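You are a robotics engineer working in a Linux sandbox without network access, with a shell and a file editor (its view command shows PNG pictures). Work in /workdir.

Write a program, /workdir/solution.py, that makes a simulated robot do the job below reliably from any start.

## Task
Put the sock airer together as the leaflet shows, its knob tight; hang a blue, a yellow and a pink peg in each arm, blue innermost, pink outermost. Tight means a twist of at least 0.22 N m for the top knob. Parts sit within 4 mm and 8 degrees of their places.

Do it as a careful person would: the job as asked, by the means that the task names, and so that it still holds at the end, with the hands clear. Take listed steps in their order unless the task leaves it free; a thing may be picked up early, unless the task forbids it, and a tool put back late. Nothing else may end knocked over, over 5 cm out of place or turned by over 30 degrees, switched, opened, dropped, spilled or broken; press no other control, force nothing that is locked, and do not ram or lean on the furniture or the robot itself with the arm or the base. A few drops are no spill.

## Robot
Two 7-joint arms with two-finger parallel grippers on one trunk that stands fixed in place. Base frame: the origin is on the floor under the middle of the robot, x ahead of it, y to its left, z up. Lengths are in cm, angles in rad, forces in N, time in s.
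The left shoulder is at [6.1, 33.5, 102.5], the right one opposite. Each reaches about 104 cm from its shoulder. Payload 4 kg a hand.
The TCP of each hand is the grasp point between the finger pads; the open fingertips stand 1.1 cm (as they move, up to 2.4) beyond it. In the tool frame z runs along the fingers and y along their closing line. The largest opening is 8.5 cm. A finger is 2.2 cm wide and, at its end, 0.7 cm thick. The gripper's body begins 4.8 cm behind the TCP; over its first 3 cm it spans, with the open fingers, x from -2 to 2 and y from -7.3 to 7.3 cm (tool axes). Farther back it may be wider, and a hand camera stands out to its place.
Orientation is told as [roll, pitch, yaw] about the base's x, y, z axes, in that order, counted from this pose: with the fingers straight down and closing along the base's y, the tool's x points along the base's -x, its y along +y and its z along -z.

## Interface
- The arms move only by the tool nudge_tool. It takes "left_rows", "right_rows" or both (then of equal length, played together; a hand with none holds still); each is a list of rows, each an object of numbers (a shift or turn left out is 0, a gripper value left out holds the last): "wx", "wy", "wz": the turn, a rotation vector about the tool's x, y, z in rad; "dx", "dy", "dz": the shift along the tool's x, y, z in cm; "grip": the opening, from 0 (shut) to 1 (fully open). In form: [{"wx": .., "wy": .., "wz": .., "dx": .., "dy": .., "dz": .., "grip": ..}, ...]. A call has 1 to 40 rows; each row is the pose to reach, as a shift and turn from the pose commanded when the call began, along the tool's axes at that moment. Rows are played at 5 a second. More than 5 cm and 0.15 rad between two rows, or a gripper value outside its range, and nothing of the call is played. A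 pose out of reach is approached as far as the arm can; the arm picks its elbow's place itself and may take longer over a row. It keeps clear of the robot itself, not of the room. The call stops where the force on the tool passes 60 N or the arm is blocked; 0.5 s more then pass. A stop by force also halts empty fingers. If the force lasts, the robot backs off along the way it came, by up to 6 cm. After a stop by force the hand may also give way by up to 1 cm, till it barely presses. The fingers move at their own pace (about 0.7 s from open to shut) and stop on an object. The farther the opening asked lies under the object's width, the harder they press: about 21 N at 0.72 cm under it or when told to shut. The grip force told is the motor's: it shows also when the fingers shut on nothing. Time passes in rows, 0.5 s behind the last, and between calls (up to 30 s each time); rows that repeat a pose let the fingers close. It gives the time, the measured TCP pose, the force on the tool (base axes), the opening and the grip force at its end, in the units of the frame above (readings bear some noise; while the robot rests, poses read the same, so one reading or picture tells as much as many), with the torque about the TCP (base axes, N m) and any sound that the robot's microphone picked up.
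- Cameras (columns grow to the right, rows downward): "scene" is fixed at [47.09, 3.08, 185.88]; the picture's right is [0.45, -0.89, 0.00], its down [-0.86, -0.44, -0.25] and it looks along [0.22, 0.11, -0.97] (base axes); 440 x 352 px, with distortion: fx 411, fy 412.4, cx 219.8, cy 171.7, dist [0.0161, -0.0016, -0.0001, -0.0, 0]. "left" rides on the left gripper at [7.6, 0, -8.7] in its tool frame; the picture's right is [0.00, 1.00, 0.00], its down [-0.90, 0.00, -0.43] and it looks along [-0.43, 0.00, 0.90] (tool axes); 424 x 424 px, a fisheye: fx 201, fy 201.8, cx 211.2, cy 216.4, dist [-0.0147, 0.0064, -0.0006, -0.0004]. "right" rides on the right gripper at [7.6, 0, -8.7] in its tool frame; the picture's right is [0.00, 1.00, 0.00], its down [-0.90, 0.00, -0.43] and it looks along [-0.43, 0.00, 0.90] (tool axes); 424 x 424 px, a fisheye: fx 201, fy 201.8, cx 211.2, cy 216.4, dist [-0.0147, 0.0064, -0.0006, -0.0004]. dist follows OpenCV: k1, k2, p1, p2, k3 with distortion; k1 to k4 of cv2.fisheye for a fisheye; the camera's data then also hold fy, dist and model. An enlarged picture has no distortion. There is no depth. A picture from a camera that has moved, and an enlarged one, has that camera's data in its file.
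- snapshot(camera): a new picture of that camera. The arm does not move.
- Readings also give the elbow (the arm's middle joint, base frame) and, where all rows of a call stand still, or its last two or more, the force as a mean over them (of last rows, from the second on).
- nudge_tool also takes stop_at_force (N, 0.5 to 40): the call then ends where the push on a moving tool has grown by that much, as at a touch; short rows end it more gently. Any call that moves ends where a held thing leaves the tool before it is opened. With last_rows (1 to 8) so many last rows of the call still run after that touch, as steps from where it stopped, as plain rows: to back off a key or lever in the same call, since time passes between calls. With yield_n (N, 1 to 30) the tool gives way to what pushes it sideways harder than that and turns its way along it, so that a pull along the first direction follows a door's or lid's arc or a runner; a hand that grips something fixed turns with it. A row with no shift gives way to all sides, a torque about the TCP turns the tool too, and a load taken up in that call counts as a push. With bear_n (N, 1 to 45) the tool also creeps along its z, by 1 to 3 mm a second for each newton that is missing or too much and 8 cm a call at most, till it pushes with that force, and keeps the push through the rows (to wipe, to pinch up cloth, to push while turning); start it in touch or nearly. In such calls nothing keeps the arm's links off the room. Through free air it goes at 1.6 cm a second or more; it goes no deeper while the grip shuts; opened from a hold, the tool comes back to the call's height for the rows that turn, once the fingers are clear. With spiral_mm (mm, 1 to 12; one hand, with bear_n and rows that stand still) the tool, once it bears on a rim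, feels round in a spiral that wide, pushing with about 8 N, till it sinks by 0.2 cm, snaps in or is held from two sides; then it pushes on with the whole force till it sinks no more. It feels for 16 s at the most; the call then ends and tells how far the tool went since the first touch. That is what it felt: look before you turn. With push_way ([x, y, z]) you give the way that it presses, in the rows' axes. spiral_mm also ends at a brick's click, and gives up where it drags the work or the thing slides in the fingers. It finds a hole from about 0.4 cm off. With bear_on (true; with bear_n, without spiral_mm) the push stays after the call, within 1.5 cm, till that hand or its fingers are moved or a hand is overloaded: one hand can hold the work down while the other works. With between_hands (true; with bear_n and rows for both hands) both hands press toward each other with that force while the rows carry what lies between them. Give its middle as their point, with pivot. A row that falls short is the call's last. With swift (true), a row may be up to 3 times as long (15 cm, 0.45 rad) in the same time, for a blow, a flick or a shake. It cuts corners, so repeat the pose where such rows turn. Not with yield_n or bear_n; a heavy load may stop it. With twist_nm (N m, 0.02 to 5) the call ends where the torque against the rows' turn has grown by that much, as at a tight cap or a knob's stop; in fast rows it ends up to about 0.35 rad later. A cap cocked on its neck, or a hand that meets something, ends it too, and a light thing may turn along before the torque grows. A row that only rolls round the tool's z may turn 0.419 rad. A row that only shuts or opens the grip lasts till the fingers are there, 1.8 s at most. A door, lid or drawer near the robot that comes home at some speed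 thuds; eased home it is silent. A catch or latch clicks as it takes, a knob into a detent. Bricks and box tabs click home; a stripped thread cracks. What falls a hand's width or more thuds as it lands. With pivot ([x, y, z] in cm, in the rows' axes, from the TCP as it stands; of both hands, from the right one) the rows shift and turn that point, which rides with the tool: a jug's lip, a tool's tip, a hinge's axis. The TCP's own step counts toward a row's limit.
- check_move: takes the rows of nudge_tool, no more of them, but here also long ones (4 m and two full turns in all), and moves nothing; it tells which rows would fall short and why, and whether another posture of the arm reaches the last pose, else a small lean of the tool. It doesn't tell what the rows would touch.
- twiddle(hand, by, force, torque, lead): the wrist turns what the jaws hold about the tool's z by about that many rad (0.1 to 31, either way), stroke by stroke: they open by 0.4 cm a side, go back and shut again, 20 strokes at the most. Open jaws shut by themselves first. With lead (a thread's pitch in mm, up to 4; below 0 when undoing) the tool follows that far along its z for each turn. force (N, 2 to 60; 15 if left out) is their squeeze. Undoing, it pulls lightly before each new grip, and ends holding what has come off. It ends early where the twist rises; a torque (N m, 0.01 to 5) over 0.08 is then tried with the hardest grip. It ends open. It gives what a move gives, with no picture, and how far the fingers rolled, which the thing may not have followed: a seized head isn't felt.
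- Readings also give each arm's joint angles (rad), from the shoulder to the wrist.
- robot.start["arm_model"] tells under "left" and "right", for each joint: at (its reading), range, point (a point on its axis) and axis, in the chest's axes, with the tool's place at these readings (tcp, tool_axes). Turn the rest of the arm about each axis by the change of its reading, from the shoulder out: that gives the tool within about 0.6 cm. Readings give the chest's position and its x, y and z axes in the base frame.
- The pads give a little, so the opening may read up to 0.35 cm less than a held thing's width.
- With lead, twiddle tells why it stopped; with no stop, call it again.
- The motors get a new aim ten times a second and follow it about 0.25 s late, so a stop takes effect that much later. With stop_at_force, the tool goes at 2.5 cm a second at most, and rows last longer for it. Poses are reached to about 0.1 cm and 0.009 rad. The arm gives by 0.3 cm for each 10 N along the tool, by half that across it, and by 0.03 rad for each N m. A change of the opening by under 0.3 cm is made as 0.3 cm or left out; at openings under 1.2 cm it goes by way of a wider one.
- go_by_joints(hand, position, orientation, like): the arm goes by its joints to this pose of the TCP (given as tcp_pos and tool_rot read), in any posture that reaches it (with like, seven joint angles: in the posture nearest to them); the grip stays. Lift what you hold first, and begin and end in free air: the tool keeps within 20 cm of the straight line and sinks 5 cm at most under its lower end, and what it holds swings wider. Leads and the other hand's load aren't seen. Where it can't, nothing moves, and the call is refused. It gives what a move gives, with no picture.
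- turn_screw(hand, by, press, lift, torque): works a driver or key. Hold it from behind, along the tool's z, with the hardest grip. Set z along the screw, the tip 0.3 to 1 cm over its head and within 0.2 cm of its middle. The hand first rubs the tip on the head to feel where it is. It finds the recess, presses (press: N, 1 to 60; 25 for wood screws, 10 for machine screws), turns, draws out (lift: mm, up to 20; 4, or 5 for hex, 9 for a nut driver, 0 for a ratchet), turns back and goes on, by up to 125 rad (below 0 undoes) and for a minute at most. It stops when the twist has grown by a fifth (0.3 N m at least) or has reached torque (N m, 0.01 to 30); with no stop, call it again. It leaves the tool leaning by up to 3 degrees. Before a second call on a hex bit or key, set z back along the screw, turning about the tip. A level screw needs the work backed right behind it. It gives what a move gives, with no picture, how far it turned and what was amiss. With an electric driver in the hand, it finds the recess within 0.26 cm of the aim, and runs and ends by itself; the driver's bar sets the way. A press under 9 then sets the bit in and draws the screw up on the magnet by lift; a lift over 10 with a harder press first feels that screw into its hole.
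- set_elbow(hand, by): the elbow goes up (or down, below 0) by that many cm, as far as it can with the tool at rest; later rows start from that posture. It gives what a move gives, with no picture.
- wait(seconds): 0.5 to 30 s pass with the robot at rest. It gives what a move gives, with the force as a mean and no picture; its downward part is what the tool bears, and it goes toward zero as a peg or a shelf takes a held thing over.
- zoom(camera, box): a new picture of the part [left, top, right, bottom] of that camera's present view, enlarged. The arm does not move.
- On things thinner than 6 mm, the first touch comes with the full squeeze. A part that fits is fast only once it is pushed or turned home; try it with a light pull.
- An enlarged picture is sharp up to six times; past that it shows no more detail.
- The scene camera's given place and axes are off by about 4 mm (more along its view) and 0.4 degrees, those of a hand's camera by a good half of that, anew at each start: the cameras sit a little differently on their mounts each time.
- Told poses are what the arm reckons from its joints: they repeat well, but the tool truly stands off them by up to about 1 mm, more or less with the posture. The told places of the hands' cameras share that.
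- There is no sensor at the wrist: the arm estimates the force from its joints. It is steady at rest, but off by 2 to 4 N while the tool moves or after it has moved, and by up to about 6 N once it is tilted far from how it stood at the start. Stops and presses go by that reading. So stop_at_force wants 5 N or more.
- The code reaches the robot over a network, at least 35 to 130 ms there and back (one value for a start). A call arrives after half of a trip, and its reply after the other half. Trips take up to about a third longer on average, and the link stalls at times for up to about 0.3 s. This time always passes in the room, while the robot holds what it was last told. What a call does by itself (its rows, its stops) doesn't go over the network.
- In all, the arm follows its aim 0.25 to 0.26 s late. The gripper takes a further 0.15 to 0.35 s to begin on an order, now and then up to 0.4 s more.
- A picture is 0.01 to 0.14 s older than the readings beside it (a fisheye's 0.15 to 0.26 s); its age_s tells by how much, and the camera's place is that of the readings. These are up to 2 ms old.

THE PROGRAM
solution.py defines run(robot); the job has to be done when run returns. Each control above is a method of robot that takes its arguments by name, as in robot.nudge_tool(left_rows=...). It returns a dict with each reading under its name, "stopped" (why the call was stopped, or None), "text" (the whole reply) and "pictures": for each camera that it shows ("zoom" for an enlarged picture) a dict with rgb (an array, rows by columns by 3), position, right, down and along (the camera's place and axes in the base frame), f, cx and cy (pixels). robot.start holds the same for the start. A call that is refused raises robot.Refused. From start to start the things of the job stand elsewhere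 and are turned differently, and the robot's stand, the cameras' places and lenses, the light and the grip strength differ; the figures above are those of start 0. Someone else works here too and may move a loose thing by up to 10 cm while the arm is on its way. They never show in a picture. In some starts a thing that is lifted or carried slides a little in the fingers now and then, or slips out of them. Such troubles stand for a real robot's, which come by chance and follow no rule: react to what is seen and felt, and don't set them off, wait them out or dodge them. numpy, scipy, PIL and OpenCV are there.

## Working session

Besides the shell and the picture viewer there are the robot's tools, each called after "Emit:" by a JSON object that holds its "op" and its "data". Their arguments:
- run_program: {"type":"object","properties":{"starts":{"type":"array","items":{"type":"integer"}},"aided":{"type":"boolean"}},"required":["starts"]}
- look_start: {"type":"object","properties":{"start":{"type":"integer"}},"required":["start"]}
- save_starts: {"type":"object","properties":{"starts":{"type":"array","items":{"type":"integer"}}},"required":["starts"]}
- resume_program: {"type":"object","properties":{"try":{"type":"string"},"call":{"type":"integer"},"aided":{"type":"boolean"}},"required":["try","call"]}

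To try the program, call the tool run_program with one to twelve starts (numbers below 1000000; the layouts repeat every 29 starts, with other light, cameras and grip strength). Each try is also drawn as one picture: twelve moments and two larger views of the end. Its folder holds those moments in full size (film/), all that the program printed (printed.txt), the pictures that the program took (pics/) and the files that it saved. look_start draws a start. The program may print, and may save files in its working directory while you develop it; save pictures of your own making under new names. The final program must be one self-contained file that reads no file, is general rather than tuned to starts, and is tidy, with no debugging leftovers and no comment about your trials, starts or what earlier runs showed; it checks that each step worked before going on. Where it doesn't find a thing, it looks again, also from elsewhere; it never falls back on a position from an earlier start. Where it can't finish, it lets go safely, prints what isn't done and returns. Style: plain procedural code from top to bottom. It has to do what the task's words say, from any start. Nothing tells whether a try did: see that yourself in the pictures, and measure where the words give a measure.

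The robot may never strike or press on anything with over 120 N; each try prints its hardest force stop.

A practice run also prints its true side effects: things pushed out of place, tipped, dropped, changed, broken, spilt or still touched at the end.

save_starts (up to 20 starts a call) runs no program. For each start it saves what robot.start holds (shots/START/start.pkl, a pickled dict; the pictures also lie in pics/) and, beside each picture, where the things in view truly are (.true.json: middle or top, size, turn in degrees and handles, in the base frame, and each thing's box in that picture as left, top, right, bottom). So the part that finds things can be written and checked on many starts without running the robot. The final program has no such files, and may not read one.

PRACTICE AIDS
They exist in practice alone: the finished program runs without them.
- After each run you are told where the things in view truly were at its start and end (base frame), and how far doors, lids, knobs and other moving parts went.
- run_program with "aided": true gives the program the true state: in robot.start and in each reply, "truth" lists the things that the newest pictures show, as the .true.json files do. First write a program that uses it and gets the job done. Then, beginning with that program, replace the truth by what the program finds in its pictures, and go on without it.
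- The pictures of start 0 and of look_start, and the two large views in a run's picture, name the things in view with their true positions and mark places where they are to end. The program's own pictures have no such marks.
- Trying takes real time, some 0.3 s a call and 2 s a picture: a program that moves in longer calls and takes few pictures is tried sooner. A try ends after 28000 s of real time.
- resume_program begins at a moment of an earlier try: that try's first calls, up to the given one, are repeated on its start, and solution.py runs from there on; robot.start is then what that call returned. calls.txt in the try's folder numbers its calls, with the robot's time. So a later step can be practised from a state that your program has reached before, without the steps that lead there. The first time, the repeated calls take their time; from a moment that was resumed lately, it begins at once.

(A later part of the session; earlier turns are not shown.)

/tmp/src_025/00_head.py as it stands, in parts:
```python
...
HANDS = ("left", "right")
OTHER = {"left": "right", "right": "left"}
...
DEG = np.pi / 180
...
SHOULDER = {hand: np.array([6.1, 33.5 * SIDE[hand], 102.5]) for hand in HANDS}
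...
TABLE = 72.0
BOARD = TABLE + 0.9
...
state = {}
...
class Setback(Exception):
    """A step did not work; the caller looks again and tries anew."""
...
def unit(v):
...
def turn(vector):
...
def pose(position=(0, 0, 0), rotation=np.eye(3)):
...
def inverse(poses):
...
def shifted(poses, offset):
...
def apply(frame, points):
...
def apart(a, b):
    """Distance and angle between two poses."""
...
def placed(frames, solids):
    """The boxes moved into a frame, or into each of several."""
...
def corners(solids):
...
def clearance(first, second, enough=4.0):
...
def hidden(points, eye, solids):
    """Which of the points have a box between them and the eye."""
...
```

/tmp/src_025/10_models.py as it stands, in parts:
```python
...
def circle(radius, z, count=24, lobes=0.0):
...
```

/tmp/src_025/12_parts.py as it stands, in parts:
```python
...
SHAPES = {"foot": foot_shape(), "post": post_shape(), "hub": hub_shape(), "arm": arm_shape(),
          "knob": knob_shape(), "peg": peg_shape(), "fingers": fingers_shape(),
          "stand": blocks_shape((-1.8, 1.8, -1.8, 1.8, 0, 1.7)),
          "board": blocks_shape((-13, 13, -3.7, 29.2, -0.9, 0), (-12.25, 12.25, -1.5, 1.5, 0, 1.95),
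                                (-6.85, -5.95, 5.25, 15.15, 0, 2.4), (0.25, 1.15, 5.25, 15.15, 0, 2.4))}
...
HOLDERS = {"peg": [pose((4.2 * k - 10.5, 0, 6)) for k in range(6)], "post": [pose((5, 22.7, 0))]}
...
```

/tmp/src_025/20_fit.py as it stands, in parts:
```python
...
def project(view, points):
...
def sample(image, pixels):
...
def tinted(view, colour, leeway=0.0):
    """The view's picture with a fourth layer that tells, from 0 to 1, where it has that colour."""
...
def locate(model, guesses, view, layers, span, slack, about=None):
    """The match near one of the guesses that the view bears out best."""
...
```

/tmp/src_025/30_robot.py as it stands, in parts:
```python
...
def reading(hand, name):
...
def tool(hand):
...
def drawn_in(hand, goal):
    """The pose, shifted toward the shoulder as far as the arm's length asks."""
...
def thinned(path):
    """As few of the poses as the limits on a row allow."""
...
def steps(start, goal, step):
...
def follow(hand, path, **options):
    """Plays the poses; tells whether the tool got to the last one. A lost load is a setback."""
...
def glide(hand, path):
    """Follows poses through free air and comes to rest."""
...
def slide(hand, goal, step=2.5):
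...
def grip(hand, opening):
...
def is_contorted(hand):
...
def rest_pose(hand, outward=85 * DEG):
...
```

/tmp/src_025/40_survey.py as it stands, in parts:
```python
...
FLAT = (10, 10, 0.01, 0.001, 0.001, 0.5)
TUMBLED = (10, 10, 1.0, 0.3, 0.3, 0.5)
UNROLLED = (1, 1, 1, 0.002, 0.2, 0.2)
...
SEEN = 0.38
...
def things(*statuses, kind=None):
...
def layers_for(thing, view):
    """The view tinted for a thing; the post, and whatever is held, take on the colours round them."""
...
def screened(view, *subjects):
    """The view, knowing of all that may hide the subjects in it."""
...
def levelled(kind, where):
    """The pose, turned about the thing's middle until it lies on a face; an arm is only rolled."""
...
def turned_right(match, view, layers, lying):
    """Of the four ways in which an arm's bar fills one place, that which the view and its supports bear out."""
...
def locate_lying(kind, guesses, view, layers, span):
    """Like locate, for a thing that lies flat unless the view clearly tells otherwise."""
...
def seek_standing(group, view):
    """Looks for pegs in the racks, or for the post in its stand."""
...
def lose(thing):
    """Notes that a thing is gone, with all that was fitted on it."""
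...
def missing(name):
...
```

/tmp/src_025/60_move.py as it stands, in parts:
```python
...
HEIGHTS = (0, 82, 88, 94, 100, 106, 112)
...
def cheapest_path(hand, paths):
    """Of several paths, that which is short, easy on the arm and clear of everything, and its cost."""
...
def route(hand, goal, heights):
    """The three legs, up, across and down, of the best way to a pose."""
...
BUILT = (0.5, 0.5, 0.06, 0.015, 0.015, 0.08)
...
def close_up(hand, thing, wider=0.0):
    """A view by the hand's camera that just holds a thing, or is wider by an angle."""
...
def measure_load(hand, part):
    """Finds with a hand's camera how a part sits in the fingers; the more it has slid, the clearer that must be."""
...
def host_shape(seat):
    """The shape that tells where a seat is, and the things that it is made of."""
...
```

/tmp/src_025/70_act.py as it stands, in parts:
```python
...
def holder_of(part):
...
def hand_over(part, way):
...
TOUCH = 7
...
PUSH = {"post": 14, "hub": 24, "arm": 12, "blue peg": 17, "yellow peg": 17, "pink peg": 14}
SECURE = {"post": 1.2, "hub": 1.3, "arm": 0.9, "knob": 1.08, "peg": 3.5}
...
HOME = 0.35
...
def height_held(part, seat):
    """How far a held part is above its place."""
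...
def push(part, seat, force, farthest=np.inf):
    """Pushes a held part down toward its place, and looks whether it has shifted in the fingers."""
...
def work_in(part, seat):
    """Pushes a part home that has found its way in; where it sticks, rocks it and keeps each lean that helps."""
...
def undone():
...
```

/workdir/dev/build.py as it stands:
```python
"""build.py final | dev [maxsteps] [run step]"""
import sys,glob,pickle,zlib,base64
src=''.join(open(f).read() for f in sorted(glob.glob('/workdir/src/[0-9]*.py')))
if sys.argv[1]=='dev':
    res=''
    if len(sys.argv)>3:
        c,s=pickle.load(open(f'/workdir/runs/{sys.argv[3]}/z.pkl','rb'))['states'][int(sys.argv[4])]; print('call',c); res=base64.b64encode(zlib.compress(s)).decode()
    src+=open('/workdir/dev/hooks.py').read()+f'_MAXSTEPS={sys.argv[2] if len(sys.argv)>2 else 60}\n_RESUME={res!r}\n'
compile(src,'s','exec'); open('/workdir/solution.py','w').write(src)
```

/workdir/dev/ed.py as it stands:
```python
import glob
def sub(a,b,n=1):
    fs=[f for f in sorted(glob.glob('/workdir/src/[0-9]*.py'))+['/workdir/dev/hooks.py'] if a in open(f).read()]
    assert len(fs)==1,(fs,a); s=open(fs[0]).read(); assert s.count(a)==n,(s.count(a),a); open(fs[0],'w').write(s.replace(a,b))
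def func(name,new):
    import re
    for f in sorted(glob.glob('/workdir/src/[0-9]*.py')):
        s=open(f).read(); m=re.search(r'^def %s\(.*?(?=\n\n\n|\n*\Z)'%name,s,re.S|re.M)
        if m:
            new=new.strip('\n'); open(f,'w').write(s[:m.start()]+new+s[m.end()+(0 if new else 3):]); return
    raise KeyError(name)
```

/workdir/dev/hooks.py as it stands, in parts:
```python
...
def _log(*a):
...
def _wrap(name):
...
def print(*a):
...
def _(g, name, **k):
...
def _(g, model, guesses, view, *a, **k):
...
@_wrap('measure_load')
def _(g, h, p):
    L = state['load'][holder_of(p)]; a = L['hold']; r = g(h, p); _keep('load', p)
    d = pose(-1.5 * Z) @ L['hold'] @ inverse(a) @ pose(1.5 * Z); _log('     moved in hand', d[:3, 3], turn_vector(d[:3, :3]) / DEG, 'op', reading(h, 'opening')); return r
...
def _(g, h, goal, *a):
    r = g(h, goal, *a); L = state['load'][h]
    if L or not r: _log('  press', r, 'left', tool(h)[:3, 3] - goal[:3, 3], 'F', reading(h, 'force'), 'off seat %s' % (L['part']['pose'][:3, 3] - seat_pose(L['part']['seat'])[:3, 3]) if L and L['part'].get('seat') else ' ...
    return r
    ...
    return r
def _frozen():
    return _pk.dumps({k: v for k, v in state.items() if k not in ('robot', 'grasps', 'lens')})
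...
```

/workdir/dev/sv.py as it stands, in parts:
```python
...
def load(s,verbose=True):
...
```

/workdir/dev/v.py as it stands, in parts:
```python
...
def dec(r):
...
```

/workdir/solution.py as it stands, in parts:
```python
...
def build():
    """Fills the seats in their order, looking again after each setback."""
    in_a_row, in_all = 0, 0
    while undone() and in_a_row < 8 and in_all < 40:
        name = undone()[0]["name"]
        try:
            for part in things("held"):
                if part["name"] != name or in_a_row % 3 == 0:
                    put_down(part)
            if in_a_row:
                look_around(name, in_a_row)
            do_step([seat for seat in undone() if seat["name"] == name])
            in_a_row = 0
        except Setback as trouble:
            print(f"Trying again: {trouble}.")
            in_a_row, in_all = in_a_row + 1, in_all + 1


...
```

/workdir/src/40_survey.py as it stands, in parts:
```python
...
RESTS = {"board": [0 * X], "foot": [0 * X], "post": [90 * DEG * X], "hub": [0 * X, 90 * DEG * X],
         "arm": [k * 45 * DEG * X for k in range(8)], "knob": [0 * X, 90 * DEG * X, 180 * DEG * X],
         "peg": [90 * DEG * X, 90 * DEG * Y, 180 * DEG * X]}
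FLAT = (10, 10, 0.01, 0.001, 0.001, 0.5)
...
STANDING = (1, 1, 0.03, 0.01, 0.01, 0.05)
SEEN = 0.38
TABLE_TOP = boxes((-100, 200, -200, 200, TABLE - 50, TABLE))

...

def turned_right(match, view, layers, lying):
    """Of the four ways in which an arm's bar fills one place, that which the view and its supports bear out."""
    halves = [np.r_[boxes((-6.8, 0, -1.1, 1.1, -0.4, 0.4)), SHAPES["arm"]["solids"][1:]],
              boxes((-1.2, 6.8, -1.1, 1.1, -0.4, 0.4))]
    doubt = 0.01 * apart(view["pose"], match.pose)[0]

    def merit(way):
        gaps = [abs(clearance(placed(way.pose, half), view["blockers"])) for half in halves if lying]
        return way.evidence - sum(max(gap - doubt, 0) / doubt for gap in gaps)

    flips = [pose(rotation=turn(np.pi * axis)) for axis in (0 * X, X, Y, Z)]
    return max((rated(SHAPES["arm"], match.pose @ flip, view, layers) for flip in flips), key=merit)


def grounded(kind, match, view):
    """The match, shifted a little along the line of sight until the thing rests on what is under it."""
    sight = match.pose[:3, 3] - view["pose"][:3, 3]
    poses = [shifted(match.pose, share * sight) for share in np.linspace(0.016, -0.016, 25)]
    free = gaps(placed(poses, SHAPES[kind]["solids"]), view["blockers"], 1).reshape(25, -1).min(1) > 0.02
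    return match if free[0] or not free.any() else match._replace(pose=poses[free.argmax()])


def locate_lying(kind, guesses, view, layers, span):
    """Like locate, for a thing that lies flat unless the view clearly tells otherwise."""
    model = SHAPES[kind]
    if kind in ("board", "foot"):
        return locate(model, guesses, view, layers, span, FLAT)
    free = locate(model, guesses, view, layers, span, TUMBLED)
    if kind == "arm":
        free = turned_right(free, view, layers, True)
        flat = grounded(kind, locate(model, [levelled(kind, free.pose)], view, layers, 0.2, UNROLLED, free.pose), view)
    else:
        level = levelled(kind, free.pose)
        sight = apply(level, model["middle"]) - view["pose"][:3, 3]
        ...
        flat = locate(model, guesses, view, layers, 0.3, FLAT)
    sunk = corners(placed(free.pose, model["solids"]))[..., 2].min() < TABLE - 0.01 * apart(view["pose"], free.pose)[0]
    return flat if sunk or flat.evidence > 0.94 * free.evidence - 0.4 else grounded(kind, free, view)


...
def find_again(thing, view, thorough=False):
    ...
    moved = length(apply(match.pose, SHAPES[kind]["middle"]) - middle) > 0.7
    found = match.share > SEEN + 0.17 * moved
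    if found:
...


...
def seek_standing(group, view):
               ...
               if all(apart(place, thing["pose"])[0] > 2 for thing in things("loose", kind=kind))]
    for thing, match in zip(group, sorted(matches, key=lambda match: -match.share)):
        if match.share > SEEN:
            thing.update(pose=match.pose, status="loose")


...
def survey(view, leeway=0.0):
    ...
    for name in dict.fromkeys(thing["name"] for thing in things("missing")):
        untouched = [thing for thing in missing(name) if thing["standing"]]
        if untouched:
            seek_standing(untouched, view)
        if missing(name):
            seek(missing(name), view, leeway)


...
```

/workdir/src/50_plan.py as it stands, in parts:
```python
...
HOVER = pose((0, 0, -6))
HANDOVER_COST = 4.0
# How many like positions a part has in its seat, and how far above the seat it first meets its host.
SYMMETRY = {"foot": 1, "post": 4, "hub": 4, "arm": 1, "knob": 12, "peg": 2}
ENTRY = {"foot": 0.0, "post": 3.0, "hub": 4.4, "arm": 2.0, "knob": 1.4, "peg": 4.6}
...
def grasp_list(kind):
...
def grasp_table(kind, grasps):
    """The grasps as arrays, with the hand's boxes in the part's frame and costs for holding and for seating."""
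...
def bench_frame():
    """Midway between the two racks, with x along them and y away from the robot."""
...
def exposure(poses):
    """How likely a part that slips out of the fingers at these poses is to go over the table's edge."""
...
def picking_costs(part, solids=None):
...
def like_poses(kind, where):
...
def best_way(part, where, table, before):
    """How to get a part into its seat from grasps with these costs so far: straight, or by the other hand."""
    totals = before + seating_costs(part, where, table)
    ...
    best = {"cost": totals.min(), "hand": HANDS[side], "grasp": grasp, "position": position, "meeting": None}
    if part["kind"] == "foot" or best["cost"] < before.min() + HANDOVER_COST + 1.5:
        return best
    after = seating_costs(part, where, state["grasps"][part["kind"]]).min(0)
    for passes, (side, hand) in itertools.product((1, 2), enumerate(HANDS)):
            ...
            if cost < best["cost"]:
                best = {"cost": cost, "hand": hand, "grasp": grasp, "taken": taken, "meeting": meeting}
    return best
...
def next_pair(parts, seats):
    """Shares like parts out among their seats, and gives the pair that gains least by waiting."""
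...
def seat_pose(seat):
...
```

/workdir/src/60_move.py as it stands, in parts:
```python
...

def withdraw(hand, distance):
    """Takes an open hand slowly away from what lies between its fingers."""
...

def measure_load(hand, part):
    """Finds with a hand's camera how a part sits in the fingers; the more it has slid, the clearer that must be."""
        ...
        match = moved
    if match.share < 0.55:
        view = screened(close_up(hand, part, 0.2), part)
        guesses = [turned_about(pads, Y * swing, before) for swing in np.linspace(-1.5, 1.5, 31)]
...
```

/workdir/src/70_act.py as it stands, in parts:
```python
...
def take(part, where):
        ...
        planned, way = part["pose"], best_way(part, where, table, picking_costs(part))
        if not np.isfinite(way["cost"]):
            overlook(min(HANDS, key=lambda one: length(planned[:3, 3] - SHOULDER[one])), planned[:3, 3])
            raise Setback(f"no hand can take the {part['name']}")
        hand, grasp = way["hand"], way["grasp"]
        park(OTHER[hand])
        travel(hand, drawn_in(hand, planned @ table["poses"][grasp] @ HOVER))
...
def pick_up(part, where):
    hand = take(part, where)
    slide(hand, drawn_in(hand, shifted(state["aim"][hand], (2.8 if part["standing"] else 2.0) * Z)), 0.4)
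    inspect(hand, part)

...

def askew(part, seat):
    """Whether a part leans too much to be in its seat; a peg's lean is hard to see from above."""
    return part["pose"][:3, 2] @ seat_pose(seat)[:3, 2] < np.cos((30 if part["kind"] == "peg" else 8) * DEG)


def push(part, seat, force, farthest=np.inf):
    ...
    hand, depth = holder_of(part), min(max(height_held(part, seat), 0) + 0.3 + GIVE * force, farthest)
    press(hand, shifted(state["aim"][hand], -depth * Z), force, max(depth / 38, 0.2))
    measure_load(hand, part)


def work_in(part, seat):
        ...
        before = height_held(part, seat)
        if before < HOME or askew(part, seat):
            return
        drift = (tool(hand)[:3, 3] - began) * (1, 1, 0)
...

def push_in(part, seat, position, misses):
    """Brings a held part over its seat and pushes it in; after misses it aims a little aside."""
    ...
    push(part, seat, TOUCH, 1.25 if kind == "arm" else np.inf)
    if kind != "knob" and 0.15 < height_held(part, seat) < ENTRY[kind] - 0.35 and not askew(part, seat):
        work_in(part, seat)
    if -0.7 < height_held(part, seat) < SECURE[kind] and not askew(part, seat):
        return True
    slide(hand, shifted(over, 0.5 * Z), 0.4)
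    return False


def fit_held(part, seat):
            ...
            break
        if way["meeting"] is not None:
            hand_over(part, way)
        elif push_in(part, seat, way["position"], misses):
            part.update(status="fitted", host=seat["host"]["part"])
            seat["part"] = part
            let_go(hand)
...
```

View /workdir/pics/a.png

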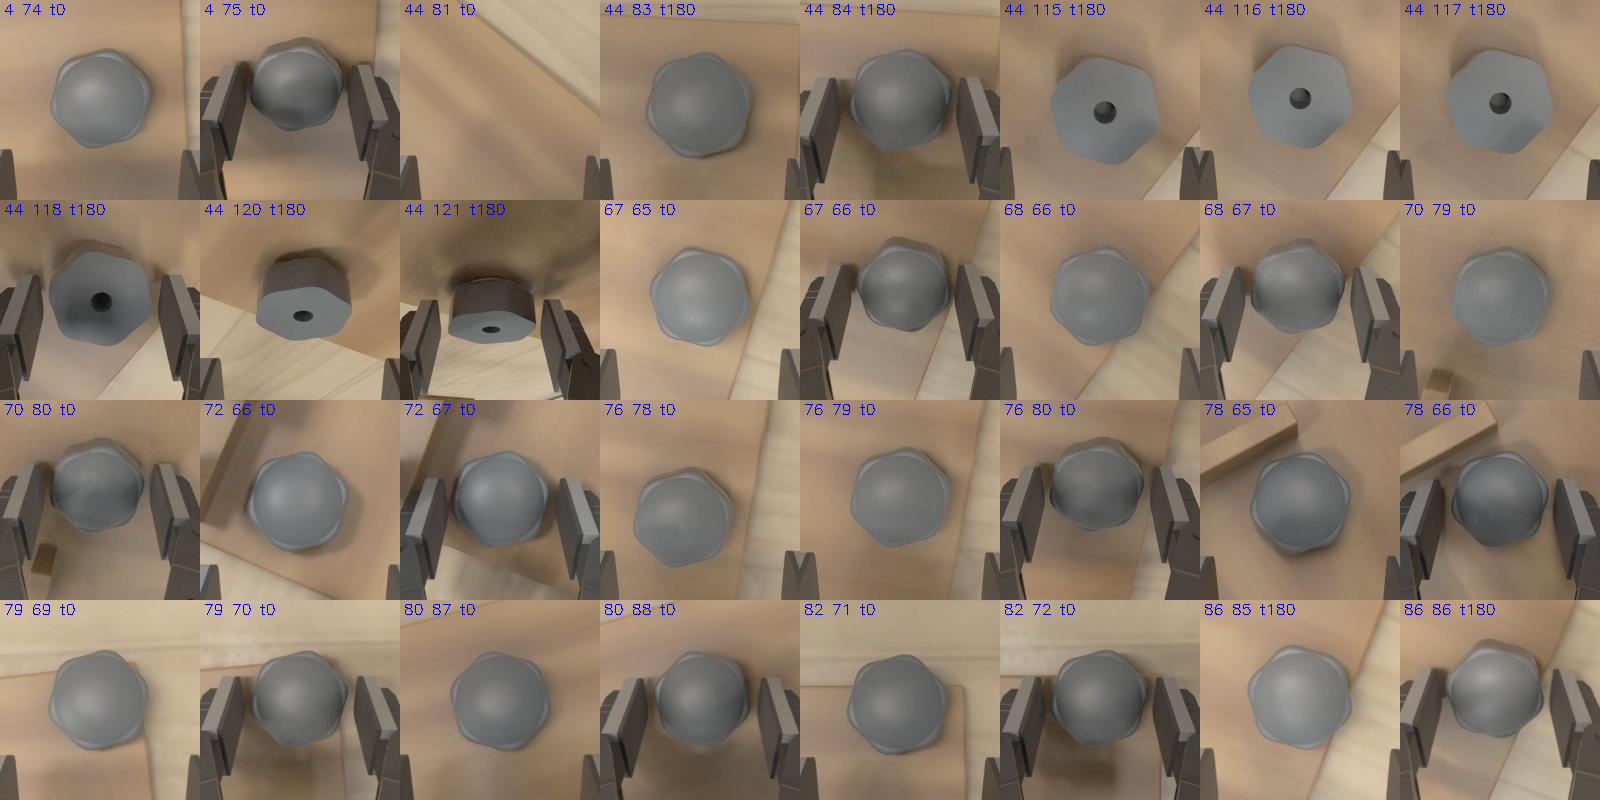

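```bash
cd /workdir; cat src/10_models.py | sed -n 1,22p; python - <<'E'
import sys; sys.path.insert(0,'dev')
from ed import *
sub('''"peg": [90 * DEG * X, 90 * DEG * Y, 180 * DEG * X]}''','''"peg": [90 * DEG * X, 90 * DEG * Y]}''')
sub('''"knob": [0 * X, 90 * DEG * X, 180 * DEG * X],''','''"knob": [0 * X, 90 * DEG * X],''')
sub('''def grounded(kind, match, view):''','''def right_side_up(match, view, layers):
    """A knob that lies flat is upside down only if its dark hole shows."""
    flipped = locate(SHAPES["knob"], [match.pose @ pose(2.2 * Z, turn(np.pi * X))], view, layers, 0.7, FLAT)
    inverted, upright = sorted([match, flipped], key=lambda one: one.pose[2, 2])
    hole, face = (sample(view["rgb"], project(view, apply(inverted.pose, circle(radius, 0, 12)))[None]).mean()
                  for radius in (0.25, 1.0))
    return inverted if hole < 0.8 * face else upright


def grounded(kind, match, view):''')
sub('''    if kind in ("board", "foot"):
        return locate(model, guesses, view, layers, span, FLAT)
''','''    if kind == "board":
        # One of its ribs is easily taken for the other.
        rough = locate(model, guesses, view, layers, span, FLAT).pose
        guesses, span = [rough @ pose(x * X) for x in (0, -7.1, 7.1)], 1.5
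    if kind in ("board", "foot"):
        return locate(model, guesses, view, layers, span, FLAT)
''')
sub('''    return flat if sunk or flat.evidence > 0.94 * free.evidence - 0.4 else grounded(kind, free, view)
''','''    match = flat if sunk or flat.evidence > 0.94 * free.evidence - 0.4 else grounded(kind, free, view)
    return right_side_up(match, view, layers) if kind == "knob" and abs(match.pose[2, 2]) > 0.7 else match
''')
sub('''    for thing, match in zip(group, sorted(matches, key=lambda match: -match.share)):
        if match.share > SEEN:
            thing.update(pose=match.pose, status="loose")
''','''    for thing, match in zip(sorted(group, key=lambda one: not one["standing"]), sorted(matches, key=lambda one: -one.share)):
        if match.share > (SEEN if thing["standing"] else CLEARLY_SEEN):
            thing.update(pose=match.pose, status="loose", standing=True)
''')
sub('SEEN = 0.38\n','SEEN, CLEARLY_SEEN = 0.38, 0.55\n')
sub('match.share > SEEN + 0.17 * moved','match.share > (CLEARLY_SEEN if moved else SEEN)')
sub('''        untouched = [thing for thing in missing(name) if thing["standing"]]
        if untouched:
            seek_standing(untouched, view)
''','''        if missing(name)[0]["kind"] in HOLDERS:
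            seek_standing(missing(name), view)
''')
# loads after a push
sub('def measure_load(hand, part):','def measure_load(hand, part, may_swing=True):')
sub('    if match.share < 0.55:\n','    if may_swing and match.share < CLEARLY_SEEN:\n')
sub('''def _(g, h, p):
    L = state['load'][holder_of(p)]; a = L['hold']; r = g(h, p);''','''def _(g, h, p, *aa, **k):
    L = state['load'][holder_of(p)]; a = L['hold']; r = g(h, p, *aa, **k);''')
sub('''if L and L['part'].get('seat') else '')''','''if L and L['part'].get('seat') and L['part']['seat']['host']['part'] else '')''')
func('askew','''
def askew(part, seat):
    """Whether a part leans too much to be in its seat; a peg's lean can't be told once its shank is hidden."""
    return part["kind"] != "peg" and part["pose"][:3, 2] @ seat_pose(seat)[:3, 2] < np.cos(8 * DEG)
''')
sub('''max(depth / 38, 0.2))
    measure_load(hand, part)
''','''max(depth / 38, 0.2))
    measure_load(hand, part, may_swing=part["kind"] != "peg")
''')
sub('''        if before < HOME or askew(part, seat):
''','''        if not HOME < before < ENTRY[part["kind"]] - 0.35 or askew(part, seat):
''')
sub('''def push_in(part, seat, position, misses):''','''def comes_free(part, seat):
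    """Lifts a held part a little off its host; if the host comes along, sets both down again and tells so."""
    hand, (model, pieces) = holder_of(part), host_shape(seat)
    engaged = height_held(part, seat) < ENTRY[part["kind"]] - 0.35
    slide(hand, shifted(state["aim"][hand], 1.4 * Z), 0.4)
    view = screened(close_up(hand, pieces[0]), *pieces)
    stayed, lifted = (locate(model, [shifted(pieces[0]["pose"], rise * Z)], view, layers_for(pieces[0], view), 0.2, BUILT)
                      for rise in (0, 1.2))
    if not engaged or lifted.share < max(stayed.share + 0.05, SEEN):
        return True
    push(part, seat, PUSH.get(part["name"], TOUCH))
    return False


def push_in(part, seat, position, misses):''')
sub('''    if kind != "knob" and 0.15 < height_held(part, seat) < ENTRY[kind] - 0.35 and not askew(part, seat):
        work_in(part, seat)
    if -0.7 < height_held(part, seat) < SECURE[kind] and not askew(part, seat):
        return True
    slide(hand, shifted(over, 0.5 * Z), 0.4)
    return False
''','''    if -0.7 < height_held(part, seat) < ENTRY[kind] - (0.18 if kind == "peg" else 0.3) and not askew(part, seat):
        if kind != "knob" and height_held(part, seat) > 0.15:
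            work_in(part, seat)
        if (height_held(part, seat) < SECURE[kind] and not askew(part, seat)) or not comes_free(part, seat):
            return True
    slide(hand, shifted(over, 0.9 * Z), 0.4)
    return False
''')
sub('push(part, seat, PUSH.get(part["name"], TOUCH))','push(part, seat, PUSH[part["name"]])')
E
grep -n "knob" runs/025_start*/log.txt -A1 | grep "off seat" | head -0; for r in runs/025_start{4,67,68,70,72,76,78,79,80,82}; do awk '/STEP.*knob/{f=1} /STEP.*blue/{f=0} f&&/off seat/{print $NF}' $r/log.txt | tr '\n' ' '; done
```

```text
# ---------------------------------------------------------------- shapes of the parts

def rectangle(half_x, half_y, z, x=0.0, y=0.0):
    return np.array([(1, -1, 0), (1, 1, 0), (-1, 1, 0), (-1, -1, 0)]) * (half_x, half_y, 0) + (x, y, z)


def circle(radius, z, count=24, lobes=0.0):
    angles = (np.arange(count) + 0.5) * 2 * np.pi / count
    radii = radius + lobes * np.cos(6 * angles)
    return np.c_[radii * np.cos(angles), radii * np.sin(angles), np.full(count, z)]


def edge(start, end, face_a, face_b, rounding):
    """Samples of one edge; each is a row of point, stretch of edge, both faces' normals and rounding."""
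    size = length(end - start)
    count = max(int(round(4.5 * size ** 0.65)), 1) if size > 0.6 else 1
    points = start + (end - start) * ((np.arange(count) + 0.8) / (count + 0.6))[:, None]
    return np.c_[points, np.tile(np.r_[(end - start) / count, face_a, face_b, rounding], (count, 1))]


def loft(rings, rounding=0.0, ribs=True, skip=()):
    """The edges of a body that joins the rings, lowest first, less the rings in skip."""
0.72] 0.72] 0.71] 0.63] 0.66] 0.73] 0.71] 0.69] 0.65] 0.65] 
```

```bash
cd /workdir; export OMP_NUM_THREADS=1 OPENBLAS_NUM_THREADS=1; python - <<'E'
import sys; sys.path.insert(0,'dev')
from ed import *
func('comes_free','''
def comes_free(part, seat):
    """Lifts a held part a little and tells whether its host stays behind; if not, sets both down again."""
    hand, (model, pieces) = holder_of(part), host_shape(seat)
    slide(hand, shifted(state["aim"][hand], 1.4 * Z), 0.4)
    view = screened(close_up(hand, pieces[0]), *pieces)
    layers = layers_for(pieces[0], view)
    stayed, lifted = (locate(model, [shifted(pieces[0]["pose"], z * Z)], view, layers, 0.2, BUILT) for z in (0, 1.2))
    free = lifted.share < max(stayed.share + 0.05, SEEN)
    if not free:
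        push(part, seat, PUSH[part["name"]])
    return free
''')
sub('''    if -0.7 < height_held(part, seat) < ENTRY[kind] - (0.18 if kind == "peg" else 0.3) and not askew(part, seat):
''','''    if -0.7 < height_held(part, seat) < ENTRY[kind] - (0.18 if kind == "peg" else 0.33) and not askew(part, seat):
''')
sub('''    if part["kind"] == "foot" or best["cost"] < before.min() + HANDOVER_COST + 1.5:
        return best
''','''    if part["kind"] == "foot" or best["cost"] <= before.min() + HANDOVER_COST + 1.5:
        return best
    if best["cost"] > before.min() + PUT_DOWN_COST:
        side, grasp = np.unravel_index(before.argmin(), before.shape)
        best.update(cost=before.min() + PUT_DOWN_COST, hand=HANDS[side], grasp=grasp, position=None)
''')
sub('''"""How to get a part into its seat from grasps with these costs so far: straight, or by the other hand."""''',
'''"""How to get a part into its seat from grasps with these costs so far.

    It goes straight into one of its like positions, or to a meeting with the other hand, or else is put down first.
    """''')
sub('''best = {"cost": cost, "hand": hand, "grasp": grasp, "taken": taken, "meeting": meeting}''','''best.update(cost=cost, hand=hand, grasp=grasp, position=None, meeting=meeting, taken=taken)''')
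sub('HANDOVER_COST = 4.0\n','HANDOVER_COST, PUT_DOWN_COST = 4.0, 25.0\n')
sub('''        if not np.isfinite(way["cost"]):
            break
        if way["meeting"] is not None:
            hand_over(part, way)
''','''        if way["meeting"] is not None:
            hand_over(part, way)
        elif way["position"] is None:
            break
''')
func('withdraw','''
def withdraw(hand, distance, step=1.1):
    """Takes a hand slowly up, or back along the tool, whichever keeps it clearer of the things round it."""
    start = state["aim"][hand]
    ends = [drawn_in(hand, shifted(start, distance * unit(share * Z - (1 - share) * start[:3, 2])))
            for share in (0, 0.5, 1)]
    glide(hand, cheapest_path(hand, [steps(start, end, step) for end in ends])[0])
''')
sub('''    slide(hand, drawn_in(hand, shifted(state["aim"][hand], (2.8 if part["standing"] else 2.0) * Z)), 0.4)
''','''    if part["standing"]:
        slide(hand, drawn_in(hand, shifted(state["aim"][hand], 2.8 * Z)), 0.4)
    else:
        withdraw(hand, 2.2, 0.4)
''')
E
cd dev; cat > t13.py <<'E'
from v import *
K=pickle.load(open('knobs.pkl','rb')); out=[]
import lib
for n,r in K[::2]+K[-8:]:
    v=dec(r); L=tinted(v,'dark',.2); s=''
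    for W in (r['match'][2], r['match'][2]@pose(2.2*Z,turn(np.pi*X))):
        m=locate_lying('knob',[W],v,L,1.5); s+=' t%.0f %.2f'%(np.arccos(np.clip(m.pose[2,2],-1,1))/DEG,m.share)
    out.append('%s/%d%s'%(n[9:],r['n'],s))
print(' | '.join(out))
E
python t13.py; cat > t14.py <<'E'
from lib import *
for run,k in (('025_start67',11),('025_start67',15),('025_start4',9),('025_start70',16),('025_start72',12),('025_start78',12)):
    z=pickle.load(open(f'/workdir/runs/{run}/z.pkl','rb'))
    state.update(pickle.loads(z['states'][k][1]))
    if 'grasps' not in state: state["grasps"] = {kind: grasp_table(kind, grasp_list(kind)) for kind in ['peg']}
    seats=[s for s in undone() if s['name']==undone()[0]['name']]; parts=[t for t in things('loose') if t['name']==seats[0]['name']]
    t=time.time(); p,seat=next_pair(parts,seats); T=state['grasps']['peg']; w=best_way(p,seat_pose(seat),T,picking_costs(p)); h=w['hand']; G=T['poses'][w['grasp']]; t=time.time()-t
    if w['position'] is None: continue
    state['aim'][h]=shifted(p['pose']@G,2.8*Z); state['load'][h]=dict(part=p,hold=inverse(G),width=1.4); p['status']='held'; state['reading'][h+'_opening']=1.3
    o=OTHER[h]; R=rest_pose(o); state['reading'][o+'_tcp_pos']=R[:3,3]; state['reading'][o+'_elbow']=SHOULDER[o]+40*Z
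    r=route(h,shifted(like_poses('peg',seat_pose(seat))[w['position']]@G,5.9*Z),HEIGHTS)
    print(run,'%.1fs'%t,[apply(inverse(bench_frame()),q[:3,3]).round().astype(int).tolist() for q in sum(r,[])[::8]])
E
python t14.py
```

```text
0/68 t0 0.79 t3 0.57 | 1/61 t3 0.69 t2 0.50 | 13/65 t0 0.66 t1 0.44 | 13/68 t0 0.61 t1 0.44 | 5/78 t0 0.65 t5 0.52 | 8/69 t0 0.65 t6 0.53 | 23/80 t1 0.78 t2 0.48 | 3/69 t1 0.70 t0 0.51 | 31/67 t0 0.61 t0 0.50 | 35/76 t179 0.26 t1 0.48 | 40/78 t4 0.60 t5 0.41 | 42/74 t179 0.20 t3 0.39 | 46/78 t2 0.81 t4 0.50 | 48/68 t0 0.68 t2 0.47 | 56/81 t0 0.65 t1 0.49 | 57/105 t0 0.66 t6 0.63 | 4/75 t0 0.62 t2 0.47 | 44/83 t0 0.46 t0 0.75 | 44/115 t175 0.59 t180 0.31 | 44/117 t180 0.56 t179 0.33 | 44/120 t180 0.58 t179 0.22 | 67/65 t0 0.75 t1 0.58 | 68/66 t0 0.63 t2 0.45 | 70/79 t0 0.60 t0 0.49 | 72/66 t0 0.73 t1 0.58 | 76/78 t1 0.73 t0 0.56 | 76/80 t0 0.66 t2 0.49 | 78/66 t0 0.75 t3 0.49 | 79/70 t0 0.66 t3 0.44 | 80/88 t2 0.64 t3 0.44 | 82/72 t0 0.65 t3 0.45 | 86/86 t3 0.46 t2 0.71 | 86/118 t180 0.72 t179 0.34 | 80/88 t2 0.64 t3 0.44 | 82/71 t0 0.76 t2 0.53 | 82/72 t0 0.65 t3 0.45 | 86/85 t4 0.48 t0 0.64 | 86/86 t3 0.46 t2 0.71 | 86/117 t180 0.71 t179 0.35 | 86/118 t180 0.72 t179 0.34 | 86/119 t180 0.66 t179 0.28
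025_start67 0.2s [[37, -1, 10], [37, 4, 14], [37, 4, 21], [36, 4, 27], [34, 4, 27], [32, 4, 27], [30, 4, 27], [27, 4, 27], [25, 4, 27], [22, 4, 27], [20, 4, 27], [18, 4, 27], [15, 5, 27], [13, 5, 27], [11, 5, 27], [8, 5, 27], [7, 5, 26]]
025_start67 0.4s [[21, -1, 10], [21, -1, 18], [20, -1, 26], [18, -1, 27], [14, -1, 27], [11, -2, 27], [7, -2, 27], [4, -3, 27], [0, -4, 27]]
025_start4 0.3s [[-38, -3, 10], [-38, 2, 12], [-36, 3, 13], [-33, 4, 14], [-31, 5, 16], [-28, 6, 17], [-25, 7, 18], [-23, 8, 20], [-20, 8, 21], [-17, 8, 23], [-14, 9, 24], [-12, 9, 25], [-9, 9, 27], [-6, 9, 28]]
025_start70 0.3s [[21, 0, 10], [21, 0, 18], [20, -1, 25], [19, -3, 32], [18, -2, 33], [16, -1, 33], [14, 0, 33], [13, 1, 33], [11, 2, 33], [9, 3, 33], [7, 3, 33], [5, 4, 33], [4, 5, 33], [2, 5, 33], [0, 6, 33], [-2, 7, 33], [-4, 7, 33], [-6, 7, 33], [-8, 8, 33], [-10, 8, 33], [-10, 8, 28]]
025_start72 0.1s [[36, -5, 10], [34, 3, 12], [33, 1, 19], [32, 0, 27], [25, 1, 27], [17, 1, 27], [10, 1, 27], [4, 0, 26]]
025_start78 0.4s [[-28, -1, 10], [-28, 4, 14], [-28, 4, 21], [-28, 4, 27], [-26, 4, 27], [-24, 4, 27], [-22, 3, 27], [-21, 3, 27], [-19, 3, 27], [-17, 3, 27], [-16, 3, 27], [-14, 2, 27], [-12, 2, 27], [-11, 1, 27], [-9, 1, 27]]
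```

```bash
cd /workdir; export OMP_NUM_THREADS=1 OPENBLAS_NUM_THREADS=1; python - <<'E'
import sys; sys.path.insert(0,'dev')
from ed import *
func('right_side_up','')
func('locate_lying','''
def locate_resting(kind, guesses, view, layers, span):
    """Like locate, for a part that lies flat unless the view clearly tells otherwise."""
    model = SHAPES[kind]
    free = locate(model, guesses, view, layers, span, TUMBLED)
    if kind == "arm":
        free = turned_right(free, view, layers)
        flat = grounded(kind, locate(model, [levelled(kind, free.pose)], view, layers, 0.2, UNROLLED, free.pose), view)
    else:
        level = levelled(kind, free.pose)
        sight = apply(level, model["middle"]) - view["pose"][:3, 3]
        lowest = corners(placed(level, model["solids"]))[..., 2].min()
        guesses = [shifted(level, sight * (ground - lowest) / sight[2]) for ground in (BOARD, TABLE)]
        flat = locate(model, guesses, view, layers, 0.3, FLAT)
    sunk = corners(placed(free.pose, model["solids"]))[..., 2].min() < TABLE - 0.01 * apart(view["pose"], free.pose)[0]
    return flat if sunk or flat.evidence > 0.94 * free.evidence - 0.4 else grounded(kind, free, view)


def locate_lying(kind, guesses, view, layers, span):
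    """Like locate, for any loose thing. A board's two ribs look alike, and so do a knob's sides but for its hole."""
    if kind == "board":
        rough = locate(SHAPES[kind], guesses, view, layers, span, FLAT).pose
        guesses, span = [rough @ pose(x * X) for x in (0, -7.1, 7.1)], 1.5
    if kind in ("board", "foot"):
        return locate(SHAPES[kind], guesses, view, layers, span, FLAT)
    match = locate_resting(kind, guesses, view, layers, span)
    if kind != "knob" or abs(match.pose[2, 2]) < 0.7:
        return match
    flipped = locate_resting(kind, [match.pose @ pose(2.2 * Z, turn(np.pi * X))], view, layers, 1.0)
    inverted, upright = sorted([match, flipped], key=lambda one: one.pose[2, 2])
    hole, face = (sample(view["rgb"], project(view, apply(inverted.pose, circle(radius, 0, 12)))[None]).mean()
                  for radius in (0.25, 1.0))
    return inverted if hole < 0.8 * face else upright
''')
sub('def turned_right(match, view, layers, lying):','def turned_right(match, view, layers):')
sub(' for half in halves if lying]',' for half in halves]')
sub('''        gaps = [abs(clearance(placed(way.pose, half), view["blockers"])) for half in halves]
        return way.evidence - sum(max(gap - doubt, 0) / doubt for gap in gaps)''','''        offs = [abs(clearance(placed(way.pose, half), view["blockers"])) for half in halves]
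        return way.evidence - sum(max(off - doubt, 0) / doubt for off in offs)''')
sub('''def _frozen():''','''_rng = np.random.default_rng()
@_wrap('push_in')
def _(g, p, seat, position, misses):
    if p['kind'] in _DROP and not p.get('dropped') and not misses:
        p['dropped'] = True; h = holder_of(p)
        goal = shifted(like_poses(p['kind'], seat_pose(seat))[position], (ENTRY[p['kind']] + 1.3) * Z + _rng.normal(size=3) * (1.5, 1.5, 0)) @ inverse(state['load'][h]['hold'])
        path = sum(route(h, goal, HEIGHTS), []); ok = [i for i in range(1, len(path)) if exposure(path[i]) < .2]
        if ok and not is_contorted(h):
            i = ok[min(int(_rng.uniform(0, 1.25) * len(ok)), len(ok) - 1)]
            follow(h, thinned(path[:i + 1])); _log('DROP', p['name'], 'bench', apply(inverse(bench_frame()), tool(h)[:3, 3]))
            state['load'][h] = None; grip(h, reading(h, 'opening') + 1.5); lose(p); raise Setback('practice drop')
    return g(p, seat, position, misses)
def _frozen():''')
E
sed -i "s/_RESUME={res!r}\\\\n'/_RESUME={res!r}\\\\n_DROP={os.environ.get(\"DROP\",\"\")!r}\\\\n'/; s/^import sys,/import os,sys,/" dev/build.py; tail -3 dev/build.py; cd dev; python t13.py | tr '|' '\n' | awk '{ if (($2!=$4 && (substr($2,2)-substr($4,2))^2>100) || $3<0.5 || $5<0.5) print}'
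```

```text
        c,s=pickle.load(open(f'/workdir/runs/{sys.argv[3]}/z.pkl','rb'))['states'][int(sys.argv[4])]; print('call',c); res=base64.b64encode(zlib.compress(s)).decode()
    src+=open('/workdir/dev/hooks.py').read()+f'_MAXSTEPS={sys.argv[2] if len(sys.argv)>2 else 60}\n_RESUME={res!r}\n_DROP={os.environ.get("DROP","")!r}\n'
compile(src,'s','exec'); open('/workdir/solution.py','w').write(src)
 35/76 t179 0.58 t0 0.53 
 42/74 t1 0.45 t5 0.43 
```

```bash
cd /workdir/dev; python v.py 1 021_start35 75 76 021_start42 73 74; cd ..; DROP="post hub arm knob peg" python dev/build.py dev 90; sed -i 's/in_all < 40/in_all < 70/' solution.py
```

```text
(no output)
```

View /workdir/pics/a.png

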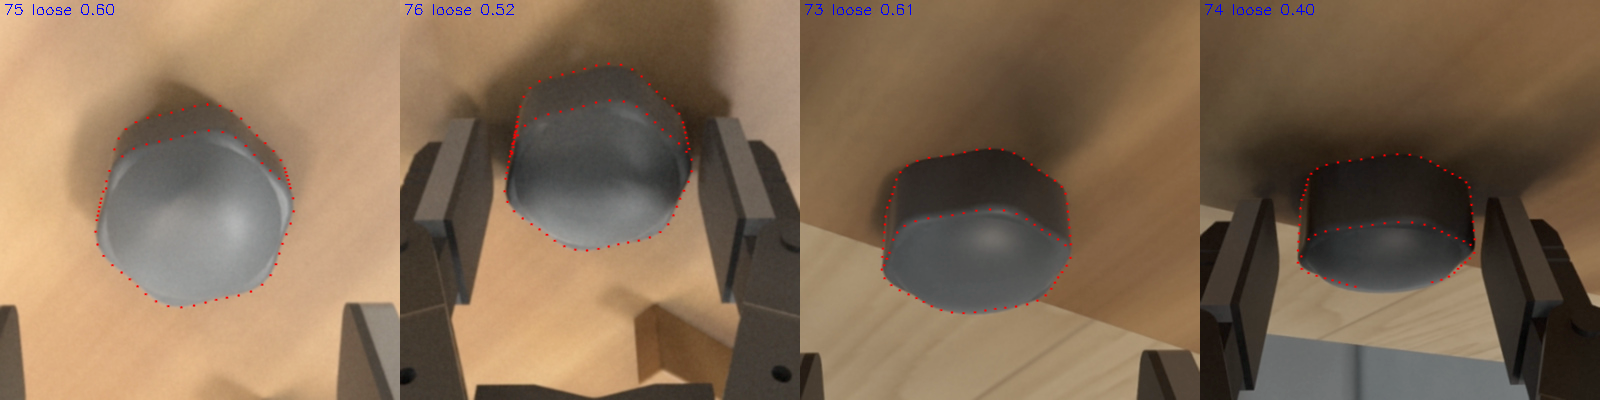

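```bash
cd /workdir; export OMP_NUM_THREADS=1 OPENBLAS_NUM_THREADS=1; python - <<'E'
import sys; sys.path.insert(0,'dev')
from ed import *
sub('''[None]).mean()
                  for radius in (0.25, 1.0))
    return inverted if hole < 0.8 * face else upright''','''[None]).mean(-1)
                  for radius in (0.25, 0.95))
    return inverted if hole.mean() < 0.8 * face.min() else upright''')
E
cd dev; python t13.py | tr '|' '\n' | awk '{ if (($2!=$4 && (substr($2,2)-substr($4,2))^2>100) || $3<0.5 || $5<0.5 || substr($2,2)+0>90) print}'; cd ..;  DROP="post hub arm knob peg" python dev/build.py dev 90; sed -i 's/in_all < 40/in_all < 70/' solution.py; rm -rf runs/00* runs/01* runs/020* runs/022* runs/023* runs/024*; df -h . | tail -1
```

```text
 42/74 t1 0.45 t5 0.43 
 44/115 t175 0.59 t175 0.59 
 44/117 t180 0.56 t180 0.56 
 44/120 t180 0.58 t180 0.58 
 86/118 t180 0.72 t180 0.72 
 86/117 t180 0.71 t180 0.71 
 86/118 t180 0.72 t180 0.72 
 86/119 t180 0.66 t180 0.66
/dev/vda        252G  2.2G   80G   3% /
```

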